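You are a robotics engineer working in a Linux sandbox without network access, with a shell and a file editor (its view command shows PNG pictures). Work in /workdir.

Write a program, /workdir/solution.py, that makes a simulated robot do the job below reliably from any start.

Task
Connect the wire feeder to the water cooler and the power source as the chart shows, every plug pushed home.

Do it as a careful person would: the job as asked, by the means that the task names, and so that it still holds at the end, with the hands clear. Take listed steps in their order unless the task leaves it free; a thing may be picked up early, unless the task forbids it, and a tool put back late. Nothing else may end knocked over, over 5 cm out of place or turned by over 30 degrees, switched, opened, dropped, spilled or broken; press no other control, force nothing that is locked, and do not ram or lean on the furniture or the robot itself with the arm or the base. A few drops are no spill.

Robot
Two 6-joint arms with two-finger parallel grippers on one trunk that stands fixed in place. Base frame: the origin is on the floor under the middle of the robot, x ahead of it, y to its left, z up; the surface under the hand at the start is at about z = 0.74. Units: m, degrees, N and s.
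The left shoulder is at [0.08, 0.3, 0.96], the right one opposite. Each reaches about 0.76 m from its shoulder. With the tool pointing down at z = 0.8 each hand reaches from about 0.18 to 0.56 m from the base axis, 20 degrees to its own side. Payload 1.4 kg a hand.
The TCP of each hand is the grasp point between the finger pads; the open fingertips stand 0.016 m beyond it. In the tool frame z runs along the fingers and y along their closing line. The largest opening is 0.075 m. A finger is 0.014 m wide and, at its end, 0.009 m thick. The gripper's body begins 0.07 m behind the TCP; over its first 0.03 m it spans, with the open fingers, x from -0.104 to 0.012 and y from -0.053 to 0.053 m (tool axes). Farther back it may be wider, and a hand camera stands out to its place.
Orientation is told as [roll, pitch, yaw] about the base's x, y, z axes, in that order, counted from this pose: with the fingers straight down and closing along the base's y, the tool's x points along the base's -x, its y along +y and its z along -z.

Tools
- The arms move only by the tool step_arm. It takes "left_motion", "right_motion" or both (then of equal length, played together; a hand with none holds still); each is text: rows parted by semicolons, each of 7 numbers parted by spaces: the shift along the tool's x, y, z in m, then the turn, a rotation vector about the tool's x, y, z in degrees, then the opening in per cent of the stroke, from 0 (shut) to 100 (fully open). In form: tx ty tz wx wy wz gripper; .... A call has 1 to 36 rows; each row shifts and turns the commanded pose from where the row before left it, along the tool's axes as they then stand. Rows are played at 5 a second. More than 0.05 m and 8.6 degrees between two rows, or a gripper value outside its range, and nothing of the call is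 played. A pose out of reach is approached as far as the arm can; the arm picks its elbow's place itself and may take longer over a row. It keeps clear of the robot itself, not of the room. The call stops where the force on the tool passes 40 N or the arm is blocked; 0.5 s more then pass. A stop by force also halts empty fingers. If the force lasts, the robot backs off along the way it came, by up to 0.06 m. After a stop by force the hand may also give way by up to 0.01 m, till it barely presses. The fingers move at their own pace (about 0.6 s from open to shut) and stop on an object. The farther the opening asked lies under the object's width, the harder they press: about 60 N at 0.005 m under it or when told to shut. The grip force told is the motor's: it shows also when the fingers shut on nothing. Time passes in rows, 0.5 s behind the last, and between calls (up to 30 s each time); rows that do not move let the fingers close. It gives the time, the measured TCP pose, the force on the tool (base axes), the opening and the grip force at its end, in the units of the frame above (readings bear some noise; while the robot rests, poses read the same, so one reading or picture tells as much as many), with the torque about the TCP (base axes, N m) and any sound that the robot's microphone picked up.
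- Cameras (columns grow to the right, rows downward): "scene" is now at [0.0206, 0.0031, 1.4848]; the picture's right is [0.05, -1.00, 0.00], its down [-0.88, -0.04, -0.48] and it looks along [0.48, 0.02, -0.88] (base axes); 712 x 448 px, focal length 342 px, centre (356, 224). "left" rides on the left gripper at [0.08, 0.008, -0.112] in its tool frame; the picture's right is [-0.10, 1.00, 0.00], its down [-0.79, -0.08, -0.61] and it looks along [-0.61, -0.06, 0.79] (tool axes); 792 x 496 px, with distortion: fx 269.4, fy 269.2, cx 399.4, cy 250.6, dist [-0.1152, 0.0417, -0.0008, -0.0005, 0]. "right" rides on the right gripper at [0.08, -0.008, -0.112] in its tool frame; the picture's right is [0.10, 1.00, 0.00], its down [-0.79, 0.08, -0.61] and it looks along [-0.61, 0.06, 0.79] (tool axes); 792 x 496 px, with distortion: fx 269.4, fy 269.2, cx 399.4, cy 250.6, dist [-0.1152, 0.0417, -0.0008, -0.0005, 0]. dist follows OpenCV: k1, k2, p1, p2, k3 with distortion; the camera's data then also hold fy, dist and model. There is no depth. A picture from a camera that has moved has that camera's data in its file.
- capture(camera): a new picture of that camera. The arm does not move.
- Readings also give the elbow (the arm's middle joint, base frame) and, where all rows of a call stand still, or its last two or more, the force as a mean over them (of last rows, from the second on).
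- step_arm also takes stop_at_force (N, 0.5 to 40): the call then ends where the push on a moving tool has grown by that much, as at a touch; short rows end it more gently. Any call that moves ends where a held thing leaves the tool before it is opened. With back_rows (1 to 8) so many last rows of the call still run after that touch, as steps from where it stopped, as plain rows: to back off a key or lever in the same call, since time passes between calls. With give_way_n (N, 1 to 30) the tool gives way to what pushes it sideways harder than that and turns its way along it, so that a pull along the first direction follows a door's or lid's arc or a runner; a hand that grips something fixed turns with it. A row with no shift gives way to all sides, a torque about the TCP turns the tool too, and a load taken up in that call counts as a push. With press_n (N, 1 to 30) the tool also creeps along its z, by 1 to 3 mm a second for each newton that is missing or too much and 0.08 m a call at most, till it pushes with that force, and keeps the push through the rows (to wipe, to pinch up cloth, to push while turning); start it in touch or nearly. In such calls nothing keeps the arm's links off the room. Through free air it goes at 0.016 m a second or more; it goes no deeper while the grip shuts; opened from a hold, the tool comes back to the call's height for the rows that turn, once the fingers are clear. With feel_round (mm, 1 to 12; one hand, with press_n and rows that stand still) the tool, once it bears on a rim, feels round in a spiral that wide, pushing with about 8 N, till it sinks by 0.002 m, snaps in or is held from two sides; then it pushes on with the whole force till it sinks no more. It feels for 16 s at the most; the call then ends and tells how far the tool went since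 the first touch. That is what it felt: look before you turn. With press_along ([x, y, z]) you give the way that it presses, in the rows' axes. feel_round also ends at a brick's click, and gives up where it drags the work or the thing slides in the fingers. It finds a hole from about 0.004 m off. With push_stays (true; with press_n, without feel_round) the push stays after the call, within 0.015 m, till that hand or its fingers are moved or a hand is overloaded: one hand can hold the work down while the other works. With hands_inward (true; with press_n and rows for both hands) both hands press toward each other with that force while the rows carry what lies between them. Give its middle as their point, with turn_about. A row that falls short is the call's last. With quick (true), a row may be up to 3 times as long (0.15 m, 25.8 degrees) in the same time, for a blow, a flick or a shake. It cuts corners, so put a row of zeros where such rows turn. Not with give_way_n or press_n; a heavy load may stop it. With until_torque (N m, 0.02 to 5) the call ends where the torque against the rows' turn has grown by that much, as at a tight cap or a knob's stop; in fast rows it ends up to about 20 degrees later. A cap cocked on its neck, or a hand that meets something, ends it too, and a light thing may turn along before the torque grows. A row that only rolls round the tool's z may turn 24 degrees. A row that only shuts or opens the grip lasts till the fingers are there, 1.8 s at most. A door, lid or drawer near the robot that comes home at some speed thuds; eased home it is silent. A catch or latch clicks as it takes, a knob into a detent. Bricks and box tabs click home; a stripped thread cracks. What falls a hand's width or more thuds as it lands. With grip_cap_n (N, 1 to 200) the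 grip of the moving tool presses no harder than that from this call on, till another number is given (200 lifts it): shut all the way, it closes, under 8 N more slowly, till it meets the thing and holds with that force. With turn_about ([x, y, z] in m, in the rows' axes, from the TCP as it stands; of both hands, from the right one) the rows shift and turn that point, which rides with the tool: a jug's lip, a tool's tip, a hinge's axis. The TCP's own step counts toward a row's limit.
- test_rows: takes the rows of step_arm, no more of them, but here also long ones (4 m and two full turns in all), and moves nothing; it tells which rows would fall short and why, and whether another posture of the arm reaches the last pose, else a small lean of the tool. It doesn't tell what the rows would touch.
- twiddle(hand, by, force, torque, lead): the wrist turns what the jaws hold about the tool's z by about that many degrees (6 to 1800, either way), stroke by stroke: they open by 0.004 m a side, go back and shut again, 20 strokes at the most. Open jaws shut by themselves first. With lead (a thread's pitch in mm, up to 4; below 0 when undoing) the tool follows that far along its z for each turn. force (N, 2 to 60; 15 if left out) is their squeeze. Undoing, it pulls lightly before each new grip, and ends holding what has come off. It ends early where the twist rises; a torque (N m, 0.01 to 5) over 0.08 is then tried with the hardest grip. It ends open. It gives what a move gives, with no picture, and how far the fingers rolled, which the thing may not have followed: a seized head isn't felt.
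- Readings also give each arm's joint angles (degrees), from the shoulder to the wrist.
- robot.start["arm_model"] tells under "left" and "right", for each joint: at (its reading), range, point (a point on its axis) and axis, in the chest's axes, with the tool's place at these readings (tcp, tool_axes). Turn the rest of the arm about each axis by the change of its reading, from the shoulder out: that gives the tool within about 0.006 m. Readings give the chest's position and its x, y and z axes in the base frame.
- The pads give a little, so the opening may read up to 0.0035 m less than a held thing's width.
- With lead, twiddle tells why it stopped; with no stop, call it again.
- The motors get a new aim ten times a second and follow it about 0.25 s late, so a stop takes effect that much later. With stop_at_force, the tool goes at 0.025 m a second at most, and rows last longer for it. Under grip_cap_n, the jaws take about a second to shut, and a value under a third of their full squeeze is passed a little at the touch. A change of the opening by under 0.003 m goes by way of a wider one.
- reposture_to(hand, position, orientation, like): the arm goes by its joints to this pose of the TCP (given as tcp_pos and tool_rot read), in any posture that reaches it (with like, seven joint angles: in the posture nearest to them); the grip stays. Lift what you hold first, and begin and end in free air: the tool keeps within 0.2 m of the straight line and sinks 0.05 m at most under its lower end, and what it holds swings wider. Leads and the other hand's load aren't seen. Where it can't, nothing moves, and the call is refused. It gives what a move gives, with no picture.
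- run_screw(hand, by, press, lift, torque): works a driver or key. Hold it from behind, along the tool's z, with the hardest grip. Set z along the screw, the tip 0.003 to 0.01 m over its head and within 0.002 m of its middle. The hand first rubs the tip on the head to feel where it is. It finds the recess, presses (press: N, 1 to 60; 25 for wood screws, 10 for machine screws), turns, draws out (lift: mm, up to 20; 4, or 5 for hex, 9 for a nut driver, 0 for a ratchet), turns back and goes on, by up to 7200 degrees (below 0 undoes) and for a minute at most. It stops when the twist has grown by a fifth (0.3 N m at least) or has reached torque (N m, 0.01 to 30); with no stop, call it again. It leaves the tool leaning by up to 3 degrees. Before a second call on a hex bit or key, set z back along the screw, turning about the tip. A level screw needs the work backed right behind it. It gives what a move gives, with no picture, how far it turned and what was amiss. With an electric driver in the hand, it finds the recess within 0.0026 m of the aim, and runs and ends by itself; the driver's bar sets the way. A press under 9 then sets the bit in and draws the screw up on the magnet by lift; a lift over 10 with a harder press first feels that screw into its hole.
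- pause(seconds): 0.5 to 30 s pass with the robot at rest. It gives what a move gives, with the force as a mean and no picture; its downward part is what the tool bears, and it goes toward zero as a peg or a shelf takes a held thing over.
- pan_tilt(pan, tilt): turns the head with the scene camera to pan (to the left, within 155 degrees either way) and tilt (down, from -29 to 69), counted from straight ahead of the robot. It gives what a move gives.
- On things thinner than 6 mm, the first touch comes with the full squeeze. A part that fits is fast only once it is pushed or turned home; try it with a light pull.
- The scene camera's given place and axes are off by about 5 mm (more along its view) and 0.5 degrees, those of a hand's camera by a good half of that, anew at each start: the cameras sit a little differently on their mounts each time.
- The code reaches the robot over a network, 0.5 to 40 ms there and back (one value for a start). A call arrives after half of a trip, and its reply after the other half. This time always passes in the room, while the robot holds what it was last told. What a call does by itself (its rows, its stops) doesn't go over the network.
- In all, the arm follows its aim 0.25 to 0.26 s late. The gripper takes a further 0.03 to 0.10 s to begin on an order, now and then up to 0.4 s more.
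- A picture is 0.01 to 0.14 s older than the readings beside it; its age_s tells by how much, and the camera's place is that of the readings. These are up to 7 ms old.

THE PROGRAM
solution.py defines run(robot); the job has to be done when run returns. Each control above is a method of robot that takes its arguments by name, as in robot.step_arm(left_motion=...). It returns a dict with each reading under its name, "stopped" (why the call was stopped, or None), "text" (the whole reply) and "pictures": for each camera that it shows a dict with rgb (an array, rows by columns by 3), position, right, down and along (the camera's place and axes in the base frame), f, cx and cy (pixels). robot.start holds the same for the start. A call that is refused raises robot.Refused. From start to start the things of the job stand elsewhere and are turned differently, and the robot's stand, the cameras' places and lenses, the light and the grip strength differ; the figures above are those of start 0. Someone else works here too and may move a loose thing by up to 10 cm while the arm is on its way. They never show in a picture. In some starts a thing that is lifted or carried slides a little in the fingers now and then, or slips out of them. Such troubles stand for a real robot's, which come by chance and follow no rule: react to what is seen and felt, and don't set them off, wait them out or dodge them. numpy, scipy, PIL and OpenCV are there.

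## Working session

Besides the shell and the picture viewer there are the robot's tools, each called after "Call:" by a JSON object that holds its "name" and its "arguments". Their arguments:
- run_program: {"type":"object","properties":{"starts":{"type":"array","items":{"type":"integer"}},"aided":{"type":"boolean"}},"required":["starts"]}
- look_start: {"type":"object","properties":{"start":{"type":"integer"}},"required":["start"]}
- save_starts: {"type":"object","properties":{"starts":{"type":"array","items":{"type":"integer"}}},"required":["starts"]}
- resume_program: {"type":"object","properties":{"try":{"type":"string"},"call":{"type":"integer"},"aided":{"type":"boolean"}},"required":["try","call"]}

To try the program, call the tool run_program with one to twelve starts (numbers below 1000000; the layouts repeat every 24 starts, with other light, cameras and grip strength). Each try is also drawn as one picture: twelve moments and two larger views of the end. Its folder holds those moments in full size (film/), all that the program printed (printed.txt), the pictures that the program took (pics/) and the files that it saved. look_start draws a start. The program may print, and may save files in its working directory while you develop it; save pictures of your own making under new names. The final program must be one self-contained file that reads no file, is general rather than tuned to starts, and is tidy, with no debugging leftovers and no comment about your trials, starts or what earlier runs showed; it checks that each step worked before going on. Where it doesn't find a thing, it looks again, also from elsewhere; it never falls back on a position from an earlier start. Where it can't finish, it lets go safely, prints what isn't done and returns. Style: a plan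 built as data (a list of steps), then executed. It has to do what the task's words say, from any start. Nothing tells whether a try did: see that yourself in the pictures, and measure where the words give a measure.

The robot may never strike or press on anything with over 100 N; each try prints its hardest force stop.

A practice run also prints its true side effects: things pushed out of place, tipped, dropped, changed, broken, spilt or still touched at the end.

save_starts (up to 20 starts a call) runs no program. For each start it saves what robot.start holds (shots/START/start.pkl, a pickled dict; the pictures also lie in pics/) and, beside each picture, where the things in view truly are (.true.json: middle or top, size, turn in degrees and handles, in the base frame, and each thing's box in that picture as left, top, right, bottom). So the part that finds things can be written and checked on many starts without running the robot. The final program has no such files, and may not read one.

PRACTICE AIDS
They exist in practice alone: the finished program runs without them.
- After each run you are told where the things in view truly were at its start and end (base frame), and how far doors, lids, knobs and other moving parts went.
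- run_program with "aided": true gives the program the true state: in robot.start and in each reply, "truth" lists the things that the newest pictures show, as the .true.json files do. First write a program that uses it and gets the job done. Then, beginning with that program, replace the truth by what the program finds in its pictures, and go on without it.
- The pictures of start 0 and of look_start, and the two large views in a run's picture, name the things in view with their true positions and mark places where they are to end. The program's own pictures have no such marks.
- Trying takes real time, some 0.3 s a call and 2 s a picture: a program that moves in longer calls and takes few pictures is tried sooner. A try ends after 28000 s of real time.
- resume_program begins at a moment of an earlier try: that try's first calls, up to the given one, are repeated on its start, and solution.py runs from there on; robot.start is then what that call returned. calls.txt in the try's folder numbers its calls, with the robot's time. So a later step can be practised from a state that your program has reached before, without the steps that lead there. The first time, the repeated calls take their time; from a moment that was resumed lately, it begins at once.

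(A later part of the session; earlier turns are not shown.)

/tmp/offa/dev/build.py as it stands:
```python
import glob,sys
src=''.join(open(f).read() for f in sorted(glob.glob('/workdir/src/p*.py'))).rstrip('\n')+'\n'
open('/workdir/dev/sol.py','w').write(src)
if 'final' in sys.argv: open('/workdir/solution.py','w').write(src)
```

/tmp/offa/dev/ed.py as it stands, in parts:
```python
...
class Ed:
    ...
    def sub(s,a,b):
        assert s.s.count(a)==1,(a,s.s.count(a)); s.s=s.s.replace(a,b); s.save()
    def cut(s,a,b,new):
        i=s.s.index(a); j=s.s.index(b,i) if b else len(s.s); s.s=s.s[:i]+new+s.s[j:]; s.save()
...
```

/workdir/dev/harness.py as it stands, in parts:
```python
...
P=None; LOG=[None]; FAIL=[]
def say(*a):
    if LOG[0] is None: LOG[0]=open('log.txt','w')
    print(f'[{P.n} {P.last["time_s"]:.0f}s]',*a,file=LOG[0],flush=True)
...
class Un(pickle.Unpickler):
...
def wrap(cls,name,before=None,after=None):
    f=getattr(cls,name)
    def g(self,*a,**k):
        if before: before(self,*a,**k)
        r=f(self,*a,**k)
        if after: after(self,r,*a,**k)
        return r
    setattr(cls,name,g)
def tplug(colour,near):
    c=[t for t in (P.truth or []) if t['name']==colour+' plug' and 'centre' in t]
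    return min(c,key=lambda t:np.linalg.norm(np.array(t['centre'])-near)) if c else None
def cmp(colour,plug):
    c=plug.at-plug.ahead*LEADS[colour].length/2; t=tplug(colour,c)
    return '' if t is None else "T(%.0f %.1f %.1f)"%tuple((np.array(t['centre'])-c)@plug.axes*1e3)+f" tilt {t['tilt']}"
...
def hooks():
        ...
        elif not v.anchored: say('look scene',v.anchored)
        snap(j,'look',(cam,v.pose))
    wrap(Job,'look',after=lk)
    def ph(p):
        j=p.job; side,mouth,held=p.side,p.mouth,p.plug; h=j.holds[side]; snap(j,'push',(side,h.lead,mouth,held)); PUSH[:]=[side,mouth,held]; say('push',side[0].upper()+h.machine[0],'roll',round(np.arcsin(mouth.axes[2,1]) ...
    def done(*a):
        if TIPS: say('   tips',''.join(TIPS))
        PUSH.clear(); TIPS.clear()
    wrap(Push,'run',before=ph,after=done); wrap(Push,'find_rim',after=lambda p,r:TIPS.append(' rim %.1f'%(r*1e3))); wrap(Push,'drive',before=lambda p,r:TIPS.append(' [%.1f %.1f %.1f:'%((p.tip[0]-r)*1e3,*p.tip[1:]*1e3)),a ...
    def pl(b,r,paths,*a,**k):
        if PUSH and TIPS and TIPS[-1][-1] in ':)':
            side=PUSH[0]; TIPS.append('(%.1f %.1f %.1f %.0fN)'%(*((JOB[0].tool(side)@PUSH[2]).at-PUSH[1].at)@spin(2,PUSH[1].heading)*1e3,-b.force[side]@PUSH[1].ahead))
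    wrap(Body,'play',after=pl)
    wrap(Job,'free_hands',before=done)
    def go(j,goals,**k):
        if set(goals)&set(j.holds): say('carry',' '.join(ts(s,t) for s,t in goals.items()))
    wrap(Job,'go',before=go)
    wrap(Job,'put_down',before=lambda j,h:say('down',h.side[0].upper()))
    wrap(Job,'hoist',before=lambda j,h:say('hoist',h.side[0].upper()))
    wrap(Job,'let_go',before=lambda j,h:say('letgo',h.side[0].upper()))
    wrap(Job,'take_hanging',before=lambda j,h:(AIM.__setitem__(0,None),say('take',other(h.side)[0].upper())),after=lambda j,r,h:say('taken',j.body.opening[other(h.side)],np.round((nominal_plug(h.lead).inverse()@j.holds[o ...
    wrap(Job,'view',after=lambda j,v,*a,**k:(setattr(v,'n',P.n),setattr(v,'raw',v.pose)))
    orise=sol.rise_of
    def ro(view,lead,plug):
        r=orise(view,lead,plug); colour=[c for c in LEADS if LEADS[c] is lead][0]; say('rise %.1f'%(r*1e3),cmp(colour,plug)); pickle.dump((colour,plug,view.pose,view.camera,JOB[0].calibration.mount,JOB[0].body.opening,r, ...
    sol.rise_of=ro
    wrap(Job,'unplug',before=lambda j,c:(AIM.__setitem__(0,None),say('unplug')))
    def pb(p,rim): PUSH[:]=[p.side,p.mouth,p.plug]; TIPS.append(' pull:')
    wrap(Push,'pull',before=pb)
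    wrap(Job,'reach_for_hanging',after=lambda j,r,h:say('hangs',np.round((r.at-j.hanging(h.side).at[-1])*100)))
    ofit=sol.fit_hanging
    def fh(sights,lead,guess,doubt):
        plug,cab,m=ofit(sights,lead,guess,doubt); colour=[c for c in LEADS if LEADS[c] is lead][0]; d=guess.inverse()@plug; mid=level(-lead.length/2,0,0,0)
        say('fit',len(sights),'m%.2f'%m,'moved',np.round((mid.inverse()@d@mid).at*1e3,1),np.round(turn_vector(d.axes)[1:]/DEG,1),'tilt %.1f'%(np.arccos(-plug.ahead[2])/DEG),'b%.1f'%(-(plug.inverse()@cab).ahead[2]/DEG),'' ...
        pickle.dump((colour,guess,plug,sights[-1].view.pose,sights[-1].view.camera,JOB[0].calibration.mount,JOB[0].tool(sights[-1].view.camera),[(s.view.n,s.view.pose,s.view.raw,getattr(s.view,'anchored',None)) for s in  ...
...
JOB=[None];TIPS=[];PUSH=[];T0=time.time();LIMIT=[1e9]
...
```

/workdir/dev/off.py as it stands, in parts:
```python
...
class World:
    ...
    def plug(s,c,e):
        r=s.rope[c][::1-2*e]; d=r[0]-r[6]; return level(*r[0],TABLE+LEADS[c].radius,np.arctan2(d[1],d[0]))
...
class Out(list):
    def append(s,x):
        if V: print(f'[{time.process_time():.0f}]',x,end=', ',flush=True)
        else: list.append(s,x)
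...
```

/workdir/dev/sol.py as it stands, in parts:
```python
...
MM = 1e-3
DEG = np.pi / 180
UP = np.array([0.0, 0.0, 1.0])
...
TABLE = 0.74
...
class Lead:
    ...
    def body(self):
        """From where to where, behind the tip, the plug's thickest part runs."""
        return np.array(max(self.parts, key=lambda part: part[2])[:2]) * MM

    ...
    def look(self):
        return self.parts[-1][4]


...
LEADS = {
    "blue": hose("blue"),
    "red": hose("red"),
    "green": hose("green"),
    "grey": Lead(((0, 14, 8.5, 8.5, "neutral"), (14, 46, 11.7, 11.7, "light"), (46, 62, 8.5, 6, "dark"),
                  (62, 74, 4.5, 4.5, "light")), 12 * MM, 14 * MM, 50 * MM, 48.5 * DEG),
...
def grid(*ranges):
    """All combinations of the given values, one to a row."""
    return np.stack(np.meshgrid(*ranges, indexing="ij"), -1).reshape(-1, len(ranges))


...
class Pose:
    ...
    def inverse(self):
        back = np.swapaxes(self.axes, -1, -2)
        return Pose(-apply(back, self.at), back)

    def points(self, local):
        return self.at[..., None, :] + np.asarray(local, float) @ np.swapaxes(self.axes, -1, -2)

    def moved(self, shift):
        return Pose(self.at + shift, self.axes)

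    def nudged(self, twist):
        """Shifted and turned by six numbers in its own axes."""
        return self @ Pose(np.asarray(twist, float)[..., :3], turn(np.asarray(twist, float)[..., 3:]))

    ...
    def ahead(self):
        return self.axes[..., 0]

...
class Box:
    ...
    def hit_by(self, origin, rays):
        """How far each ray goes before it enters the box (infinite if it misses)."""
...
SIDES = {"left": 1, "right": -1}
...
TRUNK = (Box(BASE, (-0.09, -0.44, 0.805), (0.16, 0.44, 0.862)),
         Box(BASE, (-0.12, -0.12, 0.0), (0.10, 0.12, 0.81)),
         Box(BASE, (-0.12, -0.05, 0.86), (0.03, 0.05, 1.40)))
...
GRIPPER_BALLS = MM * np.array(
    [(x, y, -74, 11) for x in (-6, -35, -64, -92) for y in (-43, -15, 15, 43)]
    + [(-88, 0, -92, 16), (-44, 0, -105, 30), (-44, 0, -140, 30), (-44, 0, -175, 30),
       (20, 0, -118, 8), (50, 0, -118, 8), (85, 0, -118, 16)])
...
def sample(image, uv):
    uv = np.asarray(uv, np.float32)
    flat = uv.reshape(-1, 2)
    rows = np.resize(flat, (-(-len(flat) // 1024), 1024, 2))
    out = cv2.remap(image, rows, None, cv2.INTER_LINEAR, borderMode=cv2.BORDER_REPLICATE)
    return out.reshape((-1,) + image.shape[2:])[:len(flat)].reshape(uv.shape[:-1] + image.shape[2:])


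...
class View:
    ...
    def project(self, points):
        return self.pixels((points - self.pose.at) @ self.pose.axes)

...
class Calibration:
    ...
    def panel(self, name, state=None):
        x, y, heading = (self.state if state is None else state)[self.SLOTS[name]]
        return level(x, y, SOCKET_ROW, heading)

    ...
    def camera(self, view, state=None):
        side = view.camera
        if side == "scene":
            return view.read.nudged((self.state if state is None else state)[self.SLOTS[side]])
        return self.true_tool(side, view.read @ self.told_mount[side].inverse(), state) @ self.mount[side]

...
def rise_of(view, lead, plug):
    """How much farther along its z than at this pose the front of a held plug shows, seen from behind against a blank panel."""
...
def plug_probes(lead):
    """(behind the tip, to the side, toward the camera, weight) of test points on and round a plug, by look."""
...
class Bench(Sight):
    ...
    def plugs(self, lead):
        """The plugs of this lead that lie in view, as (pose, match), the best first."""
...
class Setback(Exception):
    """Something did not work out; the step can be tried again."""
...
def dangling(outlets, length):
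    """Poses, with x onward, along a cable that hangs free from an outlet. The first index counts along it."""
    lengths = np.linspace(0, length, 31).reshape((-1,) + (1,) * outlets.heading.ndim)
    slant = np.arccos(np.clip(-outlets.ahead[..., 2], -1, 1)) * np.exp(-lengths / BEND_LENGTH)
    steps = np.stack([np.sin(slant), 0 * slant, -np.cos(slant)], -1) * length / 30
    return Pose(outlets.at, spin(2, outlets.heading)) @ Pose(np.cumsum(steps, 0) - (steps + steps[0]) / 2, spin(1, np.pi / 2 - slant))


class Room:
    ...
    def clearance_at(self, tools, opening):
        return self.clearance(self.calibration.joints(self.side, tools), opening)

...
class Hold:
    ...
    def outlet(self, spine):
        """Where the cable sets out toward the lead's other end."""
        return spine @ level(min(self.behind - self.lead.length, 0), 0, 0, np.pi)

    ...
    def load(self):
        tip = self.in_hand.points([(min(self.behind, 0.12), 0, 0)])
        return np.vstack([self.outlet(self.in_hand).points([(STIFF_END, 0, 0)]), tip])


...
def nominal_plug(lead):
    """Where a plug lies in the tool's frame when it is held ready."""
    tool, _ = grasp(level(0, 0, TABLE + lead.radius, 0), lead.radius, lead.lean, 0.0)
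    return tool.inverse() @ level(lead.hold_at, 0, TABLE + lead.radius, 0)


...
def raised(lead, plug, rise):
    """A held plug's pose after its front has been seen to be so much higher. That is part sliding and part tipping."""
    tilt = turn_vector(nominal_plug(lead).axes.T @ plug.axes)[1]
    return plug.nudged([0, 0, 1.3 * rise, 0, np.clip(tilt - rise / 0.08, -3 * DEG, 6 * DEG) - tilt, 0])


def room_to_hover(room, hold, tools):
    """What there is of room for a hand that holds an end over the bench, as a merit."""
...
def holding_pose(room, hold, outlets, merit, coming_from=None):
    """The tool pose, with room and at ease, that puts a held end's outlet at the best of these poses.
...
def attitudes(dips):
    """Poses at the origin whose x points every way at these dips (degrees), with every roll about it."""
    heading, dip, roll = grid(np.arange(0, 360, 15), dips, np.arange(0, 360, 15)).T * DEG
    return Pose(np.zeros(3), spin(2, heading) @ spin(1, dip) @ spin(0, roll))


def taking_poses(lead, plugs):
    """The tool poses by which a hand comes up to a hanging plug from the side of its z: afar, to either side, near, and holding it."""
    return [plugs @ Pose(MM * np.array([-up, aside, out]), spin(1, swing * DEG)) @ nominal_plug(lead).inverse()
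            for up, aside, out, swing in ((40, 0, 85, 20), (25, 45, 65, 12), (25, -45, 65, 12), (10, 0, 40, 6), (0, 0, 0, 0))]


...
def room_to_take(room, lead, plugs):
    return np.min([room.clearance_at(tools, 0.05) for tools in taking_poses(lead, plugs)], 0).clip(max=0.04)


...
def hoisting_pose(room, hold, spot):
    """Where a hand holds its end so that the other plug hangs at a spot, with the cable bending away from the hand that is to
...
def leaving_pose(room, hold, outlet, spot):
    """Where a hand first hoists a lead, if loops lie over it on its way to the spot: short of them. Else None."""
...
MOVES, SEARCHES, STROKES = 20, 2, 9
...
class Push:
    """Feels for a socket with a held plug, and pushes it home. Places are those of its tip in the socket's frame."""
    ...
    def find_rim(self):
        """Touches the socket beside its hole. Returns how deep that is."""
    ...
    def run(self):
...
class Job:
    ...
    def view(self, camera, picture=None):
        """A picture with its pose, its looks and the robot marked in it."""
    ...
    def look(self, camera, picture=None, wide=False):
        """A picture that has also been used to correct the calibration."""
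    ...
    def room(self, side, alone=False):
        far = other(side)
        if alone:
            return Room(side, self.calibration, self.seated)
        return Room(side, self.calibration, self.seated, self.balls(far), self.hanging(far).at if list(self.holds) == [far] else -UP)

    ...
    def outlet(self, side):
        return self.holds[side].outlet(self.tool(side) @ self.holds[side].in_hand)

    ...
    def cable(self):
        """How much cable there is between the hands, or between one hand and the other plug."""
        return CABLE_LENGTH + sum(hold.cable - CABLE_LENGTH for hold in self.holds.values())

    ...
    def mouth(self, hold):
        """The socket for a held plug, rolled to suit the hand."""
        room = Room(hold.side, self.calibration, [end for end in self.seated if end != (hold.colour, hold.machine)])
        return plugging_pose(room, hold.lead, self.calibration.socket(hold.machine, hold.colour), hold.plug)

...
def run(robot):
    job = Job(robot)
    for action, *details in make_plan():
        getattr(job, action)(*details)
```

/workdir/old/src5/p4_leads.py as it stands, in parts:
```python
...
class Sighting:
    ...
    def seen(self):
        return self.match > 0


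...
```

```bash
cd /workdir; python3 - <<'E'
import sys; sys.path.insert(0,'dev')
from ed import Ed
e=Ed('p1')
e.sub('from scipy.ndimage import median_filter','from scipy.ndimage import maximum_filter1d, median_filter')
e.sub('''(start, end, radius at the start, radius at the end, look) in mm; the last is the cable."""
    parts: tuple
    radius: float
''','''(start, end, radius at the start, radius at the end, look) in mm; the last is the cable. The rear is the
    radius of what looks dark when the thickest part is seen from behind."""
    parts: tuple
    radius: float
    rear: float
''')
e.sub('9 * MM, 14 * MM, 53 * MM, 47 * DEG','9 * MM, 9 * MM, 14 * MM, 53 * MM, 47 * DEG')
e.sub('12 * MM, 14 * MM, 50 * MM','12 * MM, 9.2 * MM, 14 * MM, 50 * MM')
e.sub('13 * MM, 20 * MM, 62 * MM','13 * MM, 12.6 * MM, 20 * MM, 62 * MM')
e=Ed('p4')
e.cut('def rise_of(','def plug_probes(','''def held_plug(view, lead, plug):
    """A held plug's pose, slid along its z and tipped as its top shows from behind against a blank panel.

    The front rim is the first edge that is met on the way down, and the rear is where it gets dark.
    """
    rises, around = np.arange(0.02, -0.016, -0.0002), np.linspace(-26, 26, 9) * DEG

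    def shades(image, behind, radius):
        arc = np.column_stack([np.full(9, -behind), radius * np.sin(around), radius * np.cos(around)])
        pixels = view.project(plug.points(arc + rises[:, None, None] * UP))[0]
        return np.log(sample(cv2.GaussianBlur(image, (0, 0), 0.7), pixels) + 25).mean(2), pixels[:, 4, 1]

    without_print = cv2.morphologyEx(view.rgb, cv2.MORPH_CLOSE, cv2.getStructuringElement(cv2.MORPH_ELLIPSE, (7, 7)))
    shade, rows = shades(without_print, lead.body[0], lead.radius)
    slope = shade[6:] - shade[:-6]
    change = np.abs(slope[14:] - median_filter(slope, (17, 1), mode="nearest")[:-14]).mean(1)
    enough = np.maximum(0.033 + 40 * (rises[22:] - 0.006).clip(0), 0.4 * maximum_filter1d(change, 9, origin=-4)[:-2])
    rim = np.argmax(change[:-2] > enough) + 22
    rear_shade, rear_rows = shades(view.rgb, lead.body[1], lead.rear)
    below = np.flatnonzero(rear_rows < rows[rim])[:75]
    dark = rear_shade[below].mean(1)
    rear = rises[below[np.argmax(dark < 0.7 * dark.min() + 0.3 * shade[rim - 14].mean())]]
    tipping = max((rises[rim] - rear) / np.diff(lead.body)[0], -3 * DEG)
    return plug.nudged([0, 0, rear + tipping * lead.body[1], 0, -tipping, 0])


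''')
e=Ed('p6')
e.cut('def raised(','def room_to_hover(','''def askew(lead, plug):
    """Whether a held plug lies too far from its place in the fingers to be pushed."""
    error = nominal_plug(lead).inverse() @ plug
    return abs(error.ahead[2]) > 0.25 or abs(error.points([(-lead.hold_at, 0, 0)])[0, 2]) > 0.009


''')
e.sub('''    width: float = 0.0

    @property
    def lead''','''    width: float = 0.0
    pushes: int = 0

    @property
    def lead''')
e.sub('''    merit = (-0.3 * np.abs(np.linalg.norm(chord, axis=1) - at_ease) - (stretch > -0.005) - 0.1 * height
''','''    crossed = SIDES[room.side] * chord[:, 1] < 0
    merit = (-0.3 * np.abs(np.linalg.norm(chord, axis=1) - at_ease) - (stretch > -0.005) - crossed - 0.1 * height
''')
e.sub('''def room_to_take(room, lead, plugs):
    return np.min([room.clearance_at(tools, 0.05) for tools in taking_poses(lead, plugs)], 0).clip(max=0.04)
''','''def room_to_take(room, lead, plugs):
    """What there is of room for a hand that comes up to hanging plugs. It counts for less where a dark one shows against the trunk."""
    poses = taking_poses(lead, plugs)
    gap = np.min([room.clearance_at(tools, 0.05) for tools in poses], 0).clip(max=0.04)
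    if lead.look == "dark":
        eyes = poses[0].points(GRIPPER_BALLS[-1:, :3])
        rays = plugs.points(grid((-0.08, -0.04, 0), (-0.025, 0.025), [0])) - eyes
        gap = np.minimum(gap, 0.04 - 0.03 * np.isfinite(TRUNK[0].hit_by(eyes, rays)).mean(1) ** 0.5)
    return gap
''')
e.sub('''def shifted_pose(''','''def shedding_pose(room, hold, outlet, spot, way):
    """Where a hand holds a hanging lead rolled so far to one side that the cable falls off its camera."""
    outlets = attitudes((0, 20, 40))
    outlets = outlets.moved(spot.at - dangling(outlets, hold.hanging_length).at[-1])
    return holding_pose(room, hold, outlets, 0.2 * way * outlets.axes[:, 2, 1] + 0.02 * outlets.ahead @ outlet.ahead)


def shifted_pose(''')
e=Ed('p7')
e.sub('MOVES, SEARCHES, STROKES = 20, 2, 9','MOVES, SEARCHES = 24, 2\nSTROKES = (7, 14)  # how often a plug feels for its socket, after a first look at it and after a second')
e.sub('''        self.deepest = hold.lead.pin + 0.006
''','''        self.deepest = hold.lead.pin + 0.006
''')
e.sub('''    def run(self):
        rim = self.find_rim()
        spots = MM * grid([0], np.arange(-8, 8.1, 0.5), np.arange(-10, 10.1, 0.5))
        chance = (1 + np.square((spots - self.likeliest) / [1, 0.004, 0.006]).sum(1)) ** -2
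        for _ in range(STROKES):
''','''    def run(self, strokes):
        rim = self.find_rim()
        spots = MM * grid([0], np.arange(-10, 10.1, 0.5), np.arange(-10, 10.1, 0.5))
        across_fingers = (spots - self.likeliest) @ self.frame.axes.T @ self.mouth.axes
        chance = (1 + np.square(across_fingers / [1, 0.004, 0.0055]).sum(1)) ** -2
        for _ in range(strokes):
''')
e.sub('''        """Lifts a lead by its held end till it hangs free. What lies on it slides off."""''','''        """Lifts a lead by its held end till it hangs free. What lies on it slides off, and so does the cable if it lies on the hand."""''')
e.sub('''        leaving = outlet.at[2] < TABLE + hold.cable and not hold.ready and leaving_pose(room, hold, outlet, spot)
        for tool in filter(None, (leaving, hoisting_pose(room, hold, spot))):
''','''        if hold.ready:
            first = shedding_pose(room, hold, outlet, spot, np.copysign(1, outlet.axes[2, 1]) * (-1) ** self.misses)
        else:
            first = outlet.at[2] < TABLE + hold.cable and leaving_pose(room, hold, outlet, spot)
        for tool in filter(None, (first, hoisting_pose(room, hold, spot))):
''')
e.sub('''        if np.linalg.norm(seen.at - expected.at) > 0.05:
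''','''        if far.ready and self.misses < 2 and seen.at[2] > expected.at[2] + 0.05:
            raise Setback("the cable lies on the hand that holds it")
        if np.linalg.norm(seen.at - expected.at) > 0.05:
''')
e.sub('''        goals = {side: mouth.moved(0.004 * UP - 0.028 * mouth.ahead + 0.038 * toward_middle) @ hold.plug.inverse()}
''','''        beside_label = (0.047 if hold.colour == "black" else 0.038) * toward_middle
        goals = {side: mouth.moved(0.004 * UP - 0.028 * mouth.ahead + beside_label) @ hold.plug.inverse()}
''')
e.sub('''        hold.ready = False
        rise = rise_of(self.look(side), hold.lead, self.tool(side) @ hold.plug)
        if abs(self.body.opening[side] - hold.width) > 0.002 or abs(rise) > 0.009:
            raise Setback("the plug has slid in the fingers")
        hold.plug = raised(hold.lead, hold.plug, rise)
''','''        seen = held_plug(self.look(side), hold.lead, self.tool(side) @ hold.plug)
        hold.plug = self.tool(side).inverse() @ seen
        if abs(self.body.opening[side] - hold.width) > 0.002 or askew(hold.lead, hold.plug):
            hold.ready = False
            raise Setback("the plug has slid in the fingers")
        hold.pushes += 1
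        hold.ready = hold.pushes < len(STROKES)
''')
e.sub('Push(self, hold, mouth).run()','Push(self, hold, mouth).run(STROKES[hold.pushes - 1])')
E
python3 - <<'E'
import re
p='/workdir/dev/harness.py'; s=open(p).read()
a=s.index("    orise=sol.rise_of"); b=s.index("    wrap(Job,'unplug'")
s=s[:a]+'''    orise=sol.held_plug
    def ro(view,lead,plug):
        p=orise(view,lead,plug); d=plug.inverse()@p; r=d.at[2]; colour=[c for c in LEADS if LEADS[c] is lead][0]; say('rise %.1f/%.0f'%(r*1e3,d.ahead[2]/DEG),cmp(colour,p),'est %.0f'%(90+p.ahead[2]/DEG)); pickle.dump((colour,plug,view.pose,view.camera,JOB[0].calibration.mount,JOB[0].body.opening,r,tplug(colour,plug.at)),open(f'rise_{P.n:03d}.pkl','wb')); return p
    sol.held_plug=ro
'''+s[b:]
s=s.replace("wrap(Push,'run',before=ph,","wrap(Push,'run',before=lambda p,*a:ph(p),")
open(p,'w').write(s)
E
cd /workdir; python3 dev/build.py; cd dev; cat > rs7.py <<'E'
import pickle
from fv import *
import sol
D=pickle.load(open('rims.pkl','rb'))
for col in (('black',),('grey',),('red','green','blue')):
    R=[]
    for d in D:
        if d['colour'] not in col: continue
        v=view(d['file'],d['cam']); v.pose=d['pose']; lead=LEADS[d['colour']]; plug=d['plug']; t=d['t']
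        e=(np.array(t['centre'])-(plug.at-plug.ahead*lead.length/2))@plug.axes; up=((t['tilt']-90)*DEG-np.arcsin(plug.ahead[2]))/plug.axes[2,2]
        q=plug.inverse()@sol.held_plug(v,lead,plug); R.append(((q.at[2]-e[2]-up*lead.length/2)*1e3,(q.ahead[2]-up)/DEG))
        if abs(R[-1][0])>2.5: print('  ',d['run'],d['n'],np.round(R[-1],1))
    R=np.array(R); print(col,R.mean(0).round(1),R.std(0).round(1),np.abs(R).max(0).round(1))
E
python3 rs7.py; cat off.py | head -80
```

```text
   033_start51 132 [3.7 2.9]
   033_start52 55 [3.5 3.1]
('black',) [-0.3 -0.1] [1.6 1.4] [3.7 3.1]
   033_start50 769 [-3.  -3.3]
('grey',) [-0.4 -0.4] [0.9 1.3] [3.  3.3]
('red', 'green', 'blue') [-0.1 -0.3] [0.6 0.7] [1.5 2. ]
"""offline: the whole job with ideal arms and a follow-the-leader rope. off.py [-v] starts"""
import sys; sys.path.insert(0,'/workdir/dev')
from e1 import *
import sol, harness as H, pickle, time, re
V='-v' in sys.argv; HO='-h' in sys.argv
STEP=0.01
class FB:
    def __init__(s,W): s.W=W; s.im={}; s.found={}
    def plugs(s,lead):
        c=[k for k in LEADS if LEADS[k] is lead][0]; return [(s.W.plug(c,e),0.7) for e in (0,1) if (c,e) not in s.W.fixed]
    def sighting(s,lead,plug,match):
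        c=[k for k in LEADS if LEADS[k] is lead][0]; r=s.W.rope[c]
        if np.linalg.norm(r[0]-plug.at[:2])>0.01: r=r[::-1]
        on=np.arange(lead.pin+0.014,lead.length-0.004,0.008); behind=np.r_[on,lead.length+SPINE_STEP*np.arange(1,37)]
        S=np.arange(len(r))*STEP; f=lambda b:np.stack([np.interp(b,S,r[:,0]),np.interp(b,S,r[:,1])],-1)
        p=f(behind); d=f(behind-0.01)-f(behind+0.01)
        p[:len(on)]=plug.at[:2]-on[:,None]*plug.ahead[:2]; d[:len(on)]=plug.ahead[:2]
        return Sighting(plug,match,level(p[:,0],p[:,1],TABLE+np.where(behind<lead.length,lead.radius,lead.cable_radius),np.arctan2(d[:,1],d[:,0])),behind,np.ones(len(behind),bool),s)
    def lost_ends(s,lead): return []
    def shows(s,look,points):
        if look not in s.im:
            im=-np.ones((1000,1000),np.float32)
            for c in LEADS:
                if LEADS[c].look==look: cv2.polylines(im,[np.rint(s.W.rope[c]*500+[200,500]).astype(np.int32)],False,1.0,5)
            s.im[look]=im
        return sample(s.im[look],points[...,:2]*500+[200,500])
    clutter=Bench.clutter; ends=Bench.ends
class World:
    def __init__(s,n,job):
        T={}
        for cam in('scene','left','right'):
            for t in truth(n,cam): T[(t['name'],tuple(np.round(t.get('centre',[0]),2)))]=t
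        F=job.calibration.panel('feeder'); s.rope={}; s.fixed={}
        for c,l in LEADS.items():
            ps=sorted([np.array(k[1][:2]) for k in T if k[0]==c+' plug'],key=lambda p:-p@F.axes[:2,1])
            if len(ps)<2: ps=[ps[0]+0.52*F.axes[:2,1],ps[0]]
            m=(ps[0]+ps[-1])/2; d=unit(ps[-1]-ps[0]); N=round((CABLE_LENGTH+2*l.length)/STEP)+1
            s.rope[c]=m+(np.arange(N)-(N-1)/2)[:,None]*STEP*d
    def fine(s,c): r=s.rope[c]; return np.vstack([r,(r[1:]+r[:-1])/2])
    def plug(s,c,e):
        r=s.rope[c][::1-2*e]; d=r[0]-r[6]; return level(*r[0],TABLE+LEADS[c].radius,np.arctan2(d[1],d[0]))
    def drag(s,c,e,spine,behind):
        r=s.rope[c][::1-2*e]; k=max(round(behind/STEP)+3,9)
        r[:k]=spine.at[:2]+(behind-np.arange(k)*STEP)[:,None]*unit(spine.ahead[:2])
        if (c,1-e) in s.fixed:
            a,b=r[k-1].copy(),r[-9].copy(); ta=unit(r[k-1]-r[k-2]); tb=unit(r[-8]-r[-9]); t=np.linspace(0,1,len(r)-9-k+2)[:,None]; L=len(t)*STEP*1.1
            r[k-1:-8]=(2*t**3-3*t**2+1)*a+(t**3-2*t**2+t)*L*ta+(3*t**2-2*t**3)*b+(t**3-t**2)*L*tb
        else:
            for i in range(k,len(r)): r[i]=r[i-1]+STEP*unit(unit(r[i]-r[i-1])+0.15*unit(r[i-1]-r[i-2]))
class Out(list):
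    def append(s,x):
        if V: print(f'[{time.process_time():.0f}]',x,end=', ',flush=True)
        else: list.append(s,x)
def run(n):
    class R: Refused=Exception
    r=R(); r.start=pickle.load(open(f'/workdir/shots/{n}/start.pkl','rb')); job=Job(r); H.JOB[0]=job; job.arms=list(SIDES)
    job.look('scene',r.start['pictures']['scene']); st=true_state(n); job.calibration.state[:9]=np.where(st!=0,st,job.calibration.state[:9]); W=World(n,job); out=Out(); B=job.body; rows=[0]
    for s in SIDES: B.read[s]=forward(s,PARKED)
    def play(paths,**k):
        if HO and len(paths)==2 and len(job.holds)==2:
            import hk
            x=None; o={s:[] for s in SIDES}
            for i,poses in enumerate(zip(*paths.values())):
                T={s:job.calibration.true_tool(s,p) for s,p in zip(paths,poses)}
                p,x=hk.rod(*[job.holds[s].outlet(T[s]@job.holds[s].in_hand) for s in SIDES],job.cable,x)
                for s,pp in zip(SIDES,(p,p[::-1])):
                    q=hk.passing(job.holds[s],T[s],pp)
                    if q and i%2==0: o[s].append('%d,%d'%q)
            for s in SIDES:
                if o[s]: print('\n      ',s[0],*o[s],end=' ')
        for poses in zip(*paths.values()):
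            rows[0]+=1
            for s,p in zip(paths,poses): B.read[s]=B.aim[s]=p
    B.play=play; cur=[None]
    def grip(s,o): B.grip[s]=o; B.opening[s]=o or 2*cur[0].radius-0.002
    B.set_grip=grip
    co=job.close_on
    def close(h,p): cur[0]=h; co(h,p); W.rope[h.colour]=W.rope[h.colour]*0+[2,2]+np.arange(len(W.rope[h.colour]))[:,None]*[0.01,0]
    job.close_on=close
    job.look=lambda *a,**k:None; job.watch_hanging=lambda s,l,p:p; job.view=lambda s:None; sol.Sight=lambda v:None; sol.rise_of=lambda *a:0
```

```bash
cd /workdir; ls; ls dev; wc -l src/*.py; cat solution.py
```

```text
dev
old
pics
runs
shots
solution.py
src
start0
__pycache__
a.txt
a1.py
a2.py
a3.py
a4.py
b.txt
ba0.pkl
ba0.py
build.py
c.txt
c1.py
c2.py
c2h.txt
c2s.txt
c3.py
c4.py
cam.py
cases.pkl
chart.png
cov.py
d.txt
d1.py
d2.py
dbg.py
e1.py
e10.py
e1_013.pkl
e2.pkl
e2.py
e3.py
e3_014_start1.pkl
e3_014_start2.pkl
e3_014_start3.pkl
e3_014_start4.pkl
e4.py
e5.py
e6.py
e7.py
e8.py
e9.py
ed.py
edge.py
en.py
en2.py
f.sh
f0.py
f1.py
f2.py
f3.py
f4.py
fixes1.pkl
fv.py
fw.py
g.png
g1.png
g2.png
ga.pkl
ga.py
gb.py
grid.py
grid0.png
grid1.png
grid2.png
grid3.png
gs.py
h1.py
h2.py
harness.py
hk.py
hk2.py
hv.py
ih.py
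ih2.py
jl.py
kin.py
last.py
lay.py
lg.py
mc.py
mean_left.png
mean_right.png
mont.py
mount.pkl
mp.py
off.py
ov.py
path.py
pg.py
pl.py
pu.py
pv.py
r1.py
reach.py
rid.py
rims.pkl
rl.py
rs.py
rs2.py
rs3.py
rs4.py
rs5.py
rs6.py
rs7.py
rv.py
sm.py
sol.py
st.py
stub.py
sw.py
t1.py
t2.py
t3.py
t4.py
t5.py
tl.py
tr.py
trk.py
tw.py
views.pkl
w1.py
w2.py
x1.py
x2.py
x2v.py
x3.py
x4.py
x5.py
xl.py
zoom.py
   320 src/p1_model.py
   200 src/p2_view.py
   242 src/p3_calib.py
   308 src/p4_leads.py
   279 src/p5_motion.py
   373 src/p6_holds.py
   595 src/p7_job.py
  2317 total
import sys; sys.path.insert(0,'/workdir/dev')
import harness
def run(robot): harness.run(robot,1,3000)
```

```bash
cd /workdir; cat src/p5*.py
```

```text
# ------------------------------------------------------------------------------ moving the arms

PARKED = np.array([0, -15, 78, 62, 90, 0]) * DEG
JOINT_LEVER = np.array([0.4, 0.45, 0.35, 0.25, 0.2, 0.12])
ROW_SHIFT, ROW_TURN = 0.048, 8.4 * DEG
FINGER_COUNT = 2 * len(FINGER_BALLS)


class Setback(Exception):
    """Something did not work out; the step can be tried again."""


class Snag(Setback):
    """A move was stopped."""


def other(side):
    return "left" if side == "right" else "right"


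def rows_needed(start, end):
    cosine = (np.sum(start.axes * end.axes, (-2, -1)) - 1) / 2
    return np.maximum(np.linalg.norm(end.at - start.at, axis=-1) / ROW_SHIFT,
                      np.arccos(np.clip(cosine, -1, 1)) / ROW_TURN)


class Body:
    """The robot's readings and commands. Its poses are as the arms read them, not calibrated."""

    def __init__(self, robot):
        self.robot = robot
        self.popped = False
        self.note(robot.start)
        self.aim = dict(self.read)
        self.grip = {side: STROKE for side in SIDES}

    def note(self, reply):
        self.read, self.opening, self.force = {}, {}, {}
        for side in SIDES:
            turned = Rotation.from_euler("xyz", reply[side + "_tool_rot"], degrees=True).as_matrix()
            self.read[side] = Pose(np.array(reply[side + "_tcp_pos"], float), turned @ np.diag([-1.0, 1, -1]))
            self.opening[side] = float(reply[side + "_opening"])
            self.force[side] = np.array(reply[side + "_contact_force"], float)
        self.heard = " ".join(line for line in reply["text"].splitlines() if line.startswith("heard"))
        self.popped |= "pop" in self.heard

    def play(self, paths, pace=1.0, rest=0, **options):
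        """Takes the commanded poses, in step, along straight lines through the paths, then rests for some rows."""
        rows = {side: [] for side in paths}
        for poses in zip(*paths.values()):
            count = int(max(rows_needed(self.aim[side], pose) for side, pose in zip(paths, poses)) / pace) + 1
            for side, pose in zip(paths, poses):
                line = self.aim[side].toward(pose, np.linspace(0, 1, count + 1))
                steps = line[:-1].inverse() @ line[1:]
                rows[side] += list(np.column_stack([steps.at, turn_vector(steps.axes) / DEG]))
                self.aim[side] = pose
        texts = {side: [" ".join(f"{value:.5f}" for value in (*row, min(100 * self.grip[side] / STROKE, 100)))
                        for row in rows[side] + [np.zeros(6)] * rest] for side in paths}
        for first in range(0, max(map(len, texts.values())), 36):
            try:
                reply = self.robot.step_arm(**{side + "_motion": ";".join(texts[side][first:first + 36]) for side in paths}, **options)
                self.note(reply)
                trouble = reply["stopped"]
            except self.robot.Refused as refusal:
                trouble = f"refused: {refusal}"
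            if trouble:
                self.aim.update({side: self.read[side] for side in paths})
                raise Snag(f"a move was {trouble}")

    def move(self, paths, **options):
        """Like play, but counted from where the tools have got to, which takes out their lag."""
        self.aim.update({side: self.read[side] for side in paths})
        self.play(paths, **options)

    def wait(self, seconds):
        self.note(self.robot.pause(seconds=seconds))

    def set_grip(self, side, opening):
        self.grip[side] = opening
        self.play({side: []}, rest=2)


def gap_between(balls, far_balls):
    """How much farther apart two arms are than they have to be."""
    (centres, radii), (far_centres, far_radii) = balls, far_balls
    apart = np.linalg.norm(centres[..., ::2, None, :] - far_centres[..., None, ::2, :], axis=-1)
    return (apart - radii[::2, None] - far_radii[::2]).min((-2, -1)) - 0.03


def socket_outlet(calibration, colour, machine):
    """Where the cable leaves a plug that sits in this socket."""
    lead = LEADS[colour]
    return calibration.socket(machine, colour) @ level(lead.pin - lead.length, 0, 0, np.pi)


def hanging_loop(first, last):
    """Points along the drooping cable between two outlets."""
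    t = np.linspace(0, 1, 24)[:, None]
    arm = 0.75 * (CABLE_LENGTH - 0.7 * np.linalg.norm(first.at - last.at))
    bulge = 3 * t * (1 - t) * arm * ((1 - t) * first.ahead + t * last.ahead)
    return first.at + t * t * (3 - 2 * t) * (last.at - first.at) + bulge - 0.05 * (4 * t * (1 - t)) ** 1.5 * UP


def dangling(outlets, length):
    """Poses, with x onward, along a cable that hangs free from an outlet. The first index counts along it."""
    lengths = np.linspace(0, length, 31).reshape((-1,) + (1,) * outlets.heading.ndim)
    slant = np.arccos(np.clip(-outlets.ahead[..., 2], -1, 1)) * np.exp(-lengths / BEND_LENGTH)
    steps = np.stack([np.sin(slant), 0 * slant, -np.cos(slant)], -1) * length / 30
    return Pose(outlets.at, spin(2, outlets.heading)) @ Pose(np.cumsum(steps, 0) - (steps + steps[0]) / 2, spin(1, np.pi / 2 - slant))


class Room:
    """What one arm has to keep clear of: firm things, the other arm's balls, and the leads that hang from their sockets."""

    def __init__(self, side, calibration, seated, far_balls=None, far_lead=-UP):
        self.side, self.calibration, self.far_balls = side, calibration, far_balls
        self.firm = [*calibration.boxes(seated), *TRUNK, *SHOULDERS,
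                     Box(calibration.panel("cooler"), (-0.5, WALL + 0.02, -1), (1, 1, 1))]
        outlets = [[socket_outlet(calibration, *end) for end in seated if end[0] == colour] for colour in LEADS]
        self.loops = np.vstack([far_lead] + [hanging_loop(ends[0], ends[-1]) for ends in outlets if ends])

    def leeway(self, q):
        """How far the joints are from their limits, counted as a gap."""
        read = self.calibration.read_joints(self.side, q)
        return 0.15 * np.minimum(read - JOINT_RANGE[:, 0], JOINT_RANGE[:, 1] - read).min(-1) - overstretched(q)

    def reaches(self, tools):
        return self.leeway(self.calibration.joints(self.side, tools)) > 0.002

    def least_turn(self, angles, tools_at):
        """For many tool poses that depend on an angle: the smallest that lets the arm reach at ease, and its merit."""
        angles = np.array(angles) * DEG
        leeway = np.array([self.leeway(self.calibration.joints(self.side, tools_at(angle))) for angle in angles])
        merit = np.where(leeway > 0.002, np.minimum(leeway - 0.014, 0), -1) - 0.012 * np.abs(angles)[:, None]
        return angles[merit.argmax(0)], merit.max(0)

    def clearance(self, q, opening):
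        """The least gap between the arm and anything firm."""
        centres, radii = self.calibration.balls(self.side, q, opening)
        gap = np.min([box.distance(centres) for box in self.firm], 0)
        gap[..., -len(WRIST_BALLS) - 9:] -= 0.006
        gap[..., -2:] += 0.05
        over_bench = centres[..., 2] - TABLE + 0.03 * (np.arange(len(radii)) < FINGER_COUNT)
        least = np.minimum((np.minimum(gap, over_bench) - radii).min(-1), self.leeway(q))
        return least if self.far_balls is None else np.minimum(least, gap_between((centres, radii), self.far_balls))

    def clearance_at(self, tools, opening):
        return self.clearance(self.calibration.joints(self.side, tools), opening)

    def across_to_loops(self, spines, alongs):
        """The least distance, seen from above, between the hanging leads and some points along each spine."""
        return distances(spines.points(grid(alongs, [0], [0]))[..., :2], self.loops[:, :2]).min((-2, -1))

    def gap_to_loops(self, tools, balls):
        """The least gap between the hanging leads and some balls (x, y, z, radius) that ride on the tool."""
        return (distances(tools.points(balls[:, :3]), self.loops).min(-1) - balls[:, 3]).min(-1) - 0.012


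@dataclass
class Mover:
    """An arm about to move. Its load is some points, in the tool's frame, on a lead that it carries: the first on the cable."""
    room: Room
    opening: float
    load: np.ndarray


class Router:
    """Finds clear ways for one arm or for both. Joint angles have one row for each mover.

    Where two movers carry a lead, or one does and its other end is tied to a place, the ends stay within the tether's length.
    """

    def __init__(self, movers, ties, tether):
        self.movers, self.ties, self.tether = movers, ties, tether
        self.calibration = movers[0].room.calibration
        self.sides = [mover.room.side for mover in movers]

    def tools(self, q):
        return [self.calibration.tool(side, q[..., i, :]) for i, side in enumerate(self.sides)]

    def joints(self, tools):
        return np.stack([self.calibration.joints(side, tool) for side, tool in zip(self.sides, tools)], -2)

    def gaps(self, q):
        """Columns of gaps that must stay open, followed by each mover's gap to the lying and hanging leads."""
        firm, soft, ties = [], [], list(self.ties)
        for i, (mover, tool) in enumerate(zip(self.movers, self.tools(q))):
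            firm.append(mover.room.clearance(q[:, i], mover.opening))
            balls = np.vstack([hand_balls(mover.opening), np.column_stack([mover.load, np.full(len(mover.load), 0.02)])])
            low = (tool.points(balls[:, :3])[..., 2] - balls[:, 3]).min(1) - TABLE - 0.025
            soft.append(np.minimum(mover.room.gap_to_loops(tool, balls), low) + 0.01)
            if len(mover.load):
                carried = tool.points(mover.load)
                firm.append(np.min([carried[..., 2] - TABLE] + [box.distance(carried) - 0.008 for box in mover.room.firm], 0)[:, 1:].min(1))
                ties.append(carried[:, 0])
        if len(self.movers) == 2:
            firm.append(gap_between(*(self.calibration.balls(side, q[:, i], 0.03) for i, side in enumerate(self.sides))))
        if len(ties) == 2:
            firm.append(self.tether - np.linalg.norm(ties[0] - ties[1], axis=-1))
        return np.stack(firm + soft, -1)

    def climb_out(self, q):
        """The joint angles straight above these, for each mover as far up as is clear and is needed."""
        count, heights = len(self.movers), []
        for i in range(count):
            lifts = 0.01 * np.arange(15)[:, None] * (np.arange(count) == i)
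            gap = self.gaps(self.joints([tool.moved(lift[:, None] * UP) for tool, lift in zip(self.tools(q), lifts.T)]))
            fine = (gap >= np.minimum(gap[0] - 0.003, 0.012))[:, :-count].all(1) & np.r_[True, gap[:-1, i - count] < 0.02]
            heights.append(0.01 * max(np.argmin(np.r_[fine, False]) - 1, 0))
        return self.joints([tool.moved(height * UP) for tool, height in zip(self.tools(q), heights)])

    def straight(self, start, goal, shares):
        """Joint angles along the way on which the tools go straight."""
        return self.joints([a.toward(b, shares) for a, b in zip(self.tools(start), self.tools(goal))])

    def rows_between(self, start, goal):
        rows = max(rows_needed(a, b) for a, b in zip(self.tools(start), self.tools(goal)))
        return self.straight(start, goal, np.linspace(0, 1, int(np.ceil(rows / 0.9 - 0.001)) + 1))[1:]

    def route(self, start, goal):
        """Joint angles, a row apart, along a clear way that rises out of the leads and sinks among them upright."""
        rise, descent = self.climb_out(start), self.climb_out(goal)
        for margin, mind_leads in ((0.02, True), (0.012, True), (0.012, False), (0.005, False)):
            detour = self.detour(rise, descent, margin, mind_leads)
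            if detour is not None:
                corners = [start, rise, *detour, descent, goal]
                return np.vstack([self.rows_between(a, b) for a, b in zip(corners[:-1], corners[1:])])
        raise Setback("there is no clear way")

    def vias(self, start, goal):
        """Random joint angles round the way that is straight in the joints, and round the one that is straight in the room."""
        shares = RANDOM.uniform(size=200)
        vias = RANDOM.permutation(np.vstack([start + shares[:, None, None] * (goal - start), self.straight(start, goal, shares)]))
        vias[::2, -1] = RANDOM.permutation(vias[::2, -1])
        vias += RANDOM.uniform(0, 0.7, (400, 1, 1)) ** 3 * (PARKED - vias) * [0, 1, 1, 1, 0, 0]
        return vias + RANDOM.uniform(0, 0.25, (400, 1, 1)) ** 2 * RANDOM.normal(size=vias.shape) / JOINT_LEVER

    def detour(self, start, goal, margin, mind_leads):
        """Corners between two sets of joint angles that keep the gaps open by a margin, except near the ends; or None."""
        def distance(a, b):
            return np.linalg.norm((a - b) * JOINT_LEVER, axis=-1).max(-1)

        ends = np.array([start, goal])
        at_ends = self.gaps(ends)

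        def clear(q):
            wanted = np.minimum((at_ends + 0.1 * distance(q[:, None], ends)[..., None]).min(1) - 0.003, margin)
            wanted[:, -len(self.movers):] -= 0.007 if mind_leads else 1
            return (self.gaps(q) >= wanted).all(1)

        def passable(a, b):
            line = self.straight(a, b, np.linspace(0, 1, int(distance(a, b) / 0.015) + 3))
            return (np.abs(np.diff(line, axis=0)) < 20 * DEG).all() and clear(line).all()

        for lift in (0, 0.03, 0.06, 0.09):
            over_start, over_goal = self.joints([tool.moved(lift * UP) for tool in self.tools(ends)])
            if passable(over_start, over_goal) and passable(start, over_start) and passable(over_goal, goal):
                return [over_start, over_goal]
        vias = self.vias(start, goal)
        nodes = np.vstack([ends, vias[clear(vias)][:40]])
        cost = distance(nodes[:, None], nodes) ** 1.2 + 0.02
        checked = set()
        for _ in range(80):
            onward = dijkstra(cost, indices=1, return_predecessors=True)[1]
            if onward[0] < 0:
                break
            chain = [0]
            while chain[-1] != 1:
                chain.append(onward[chain[-1]])
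            for a, b in set(zip(chain[:-1], chain[1:])) - checked:
                if not passable(nodes[a], nodes[b]):
                    cost[a, b] = cost[b, a] = np.inf
                    break
                checked.add((a, b))
            else:
                return nodes[chain[1:-1]]
        return None
```

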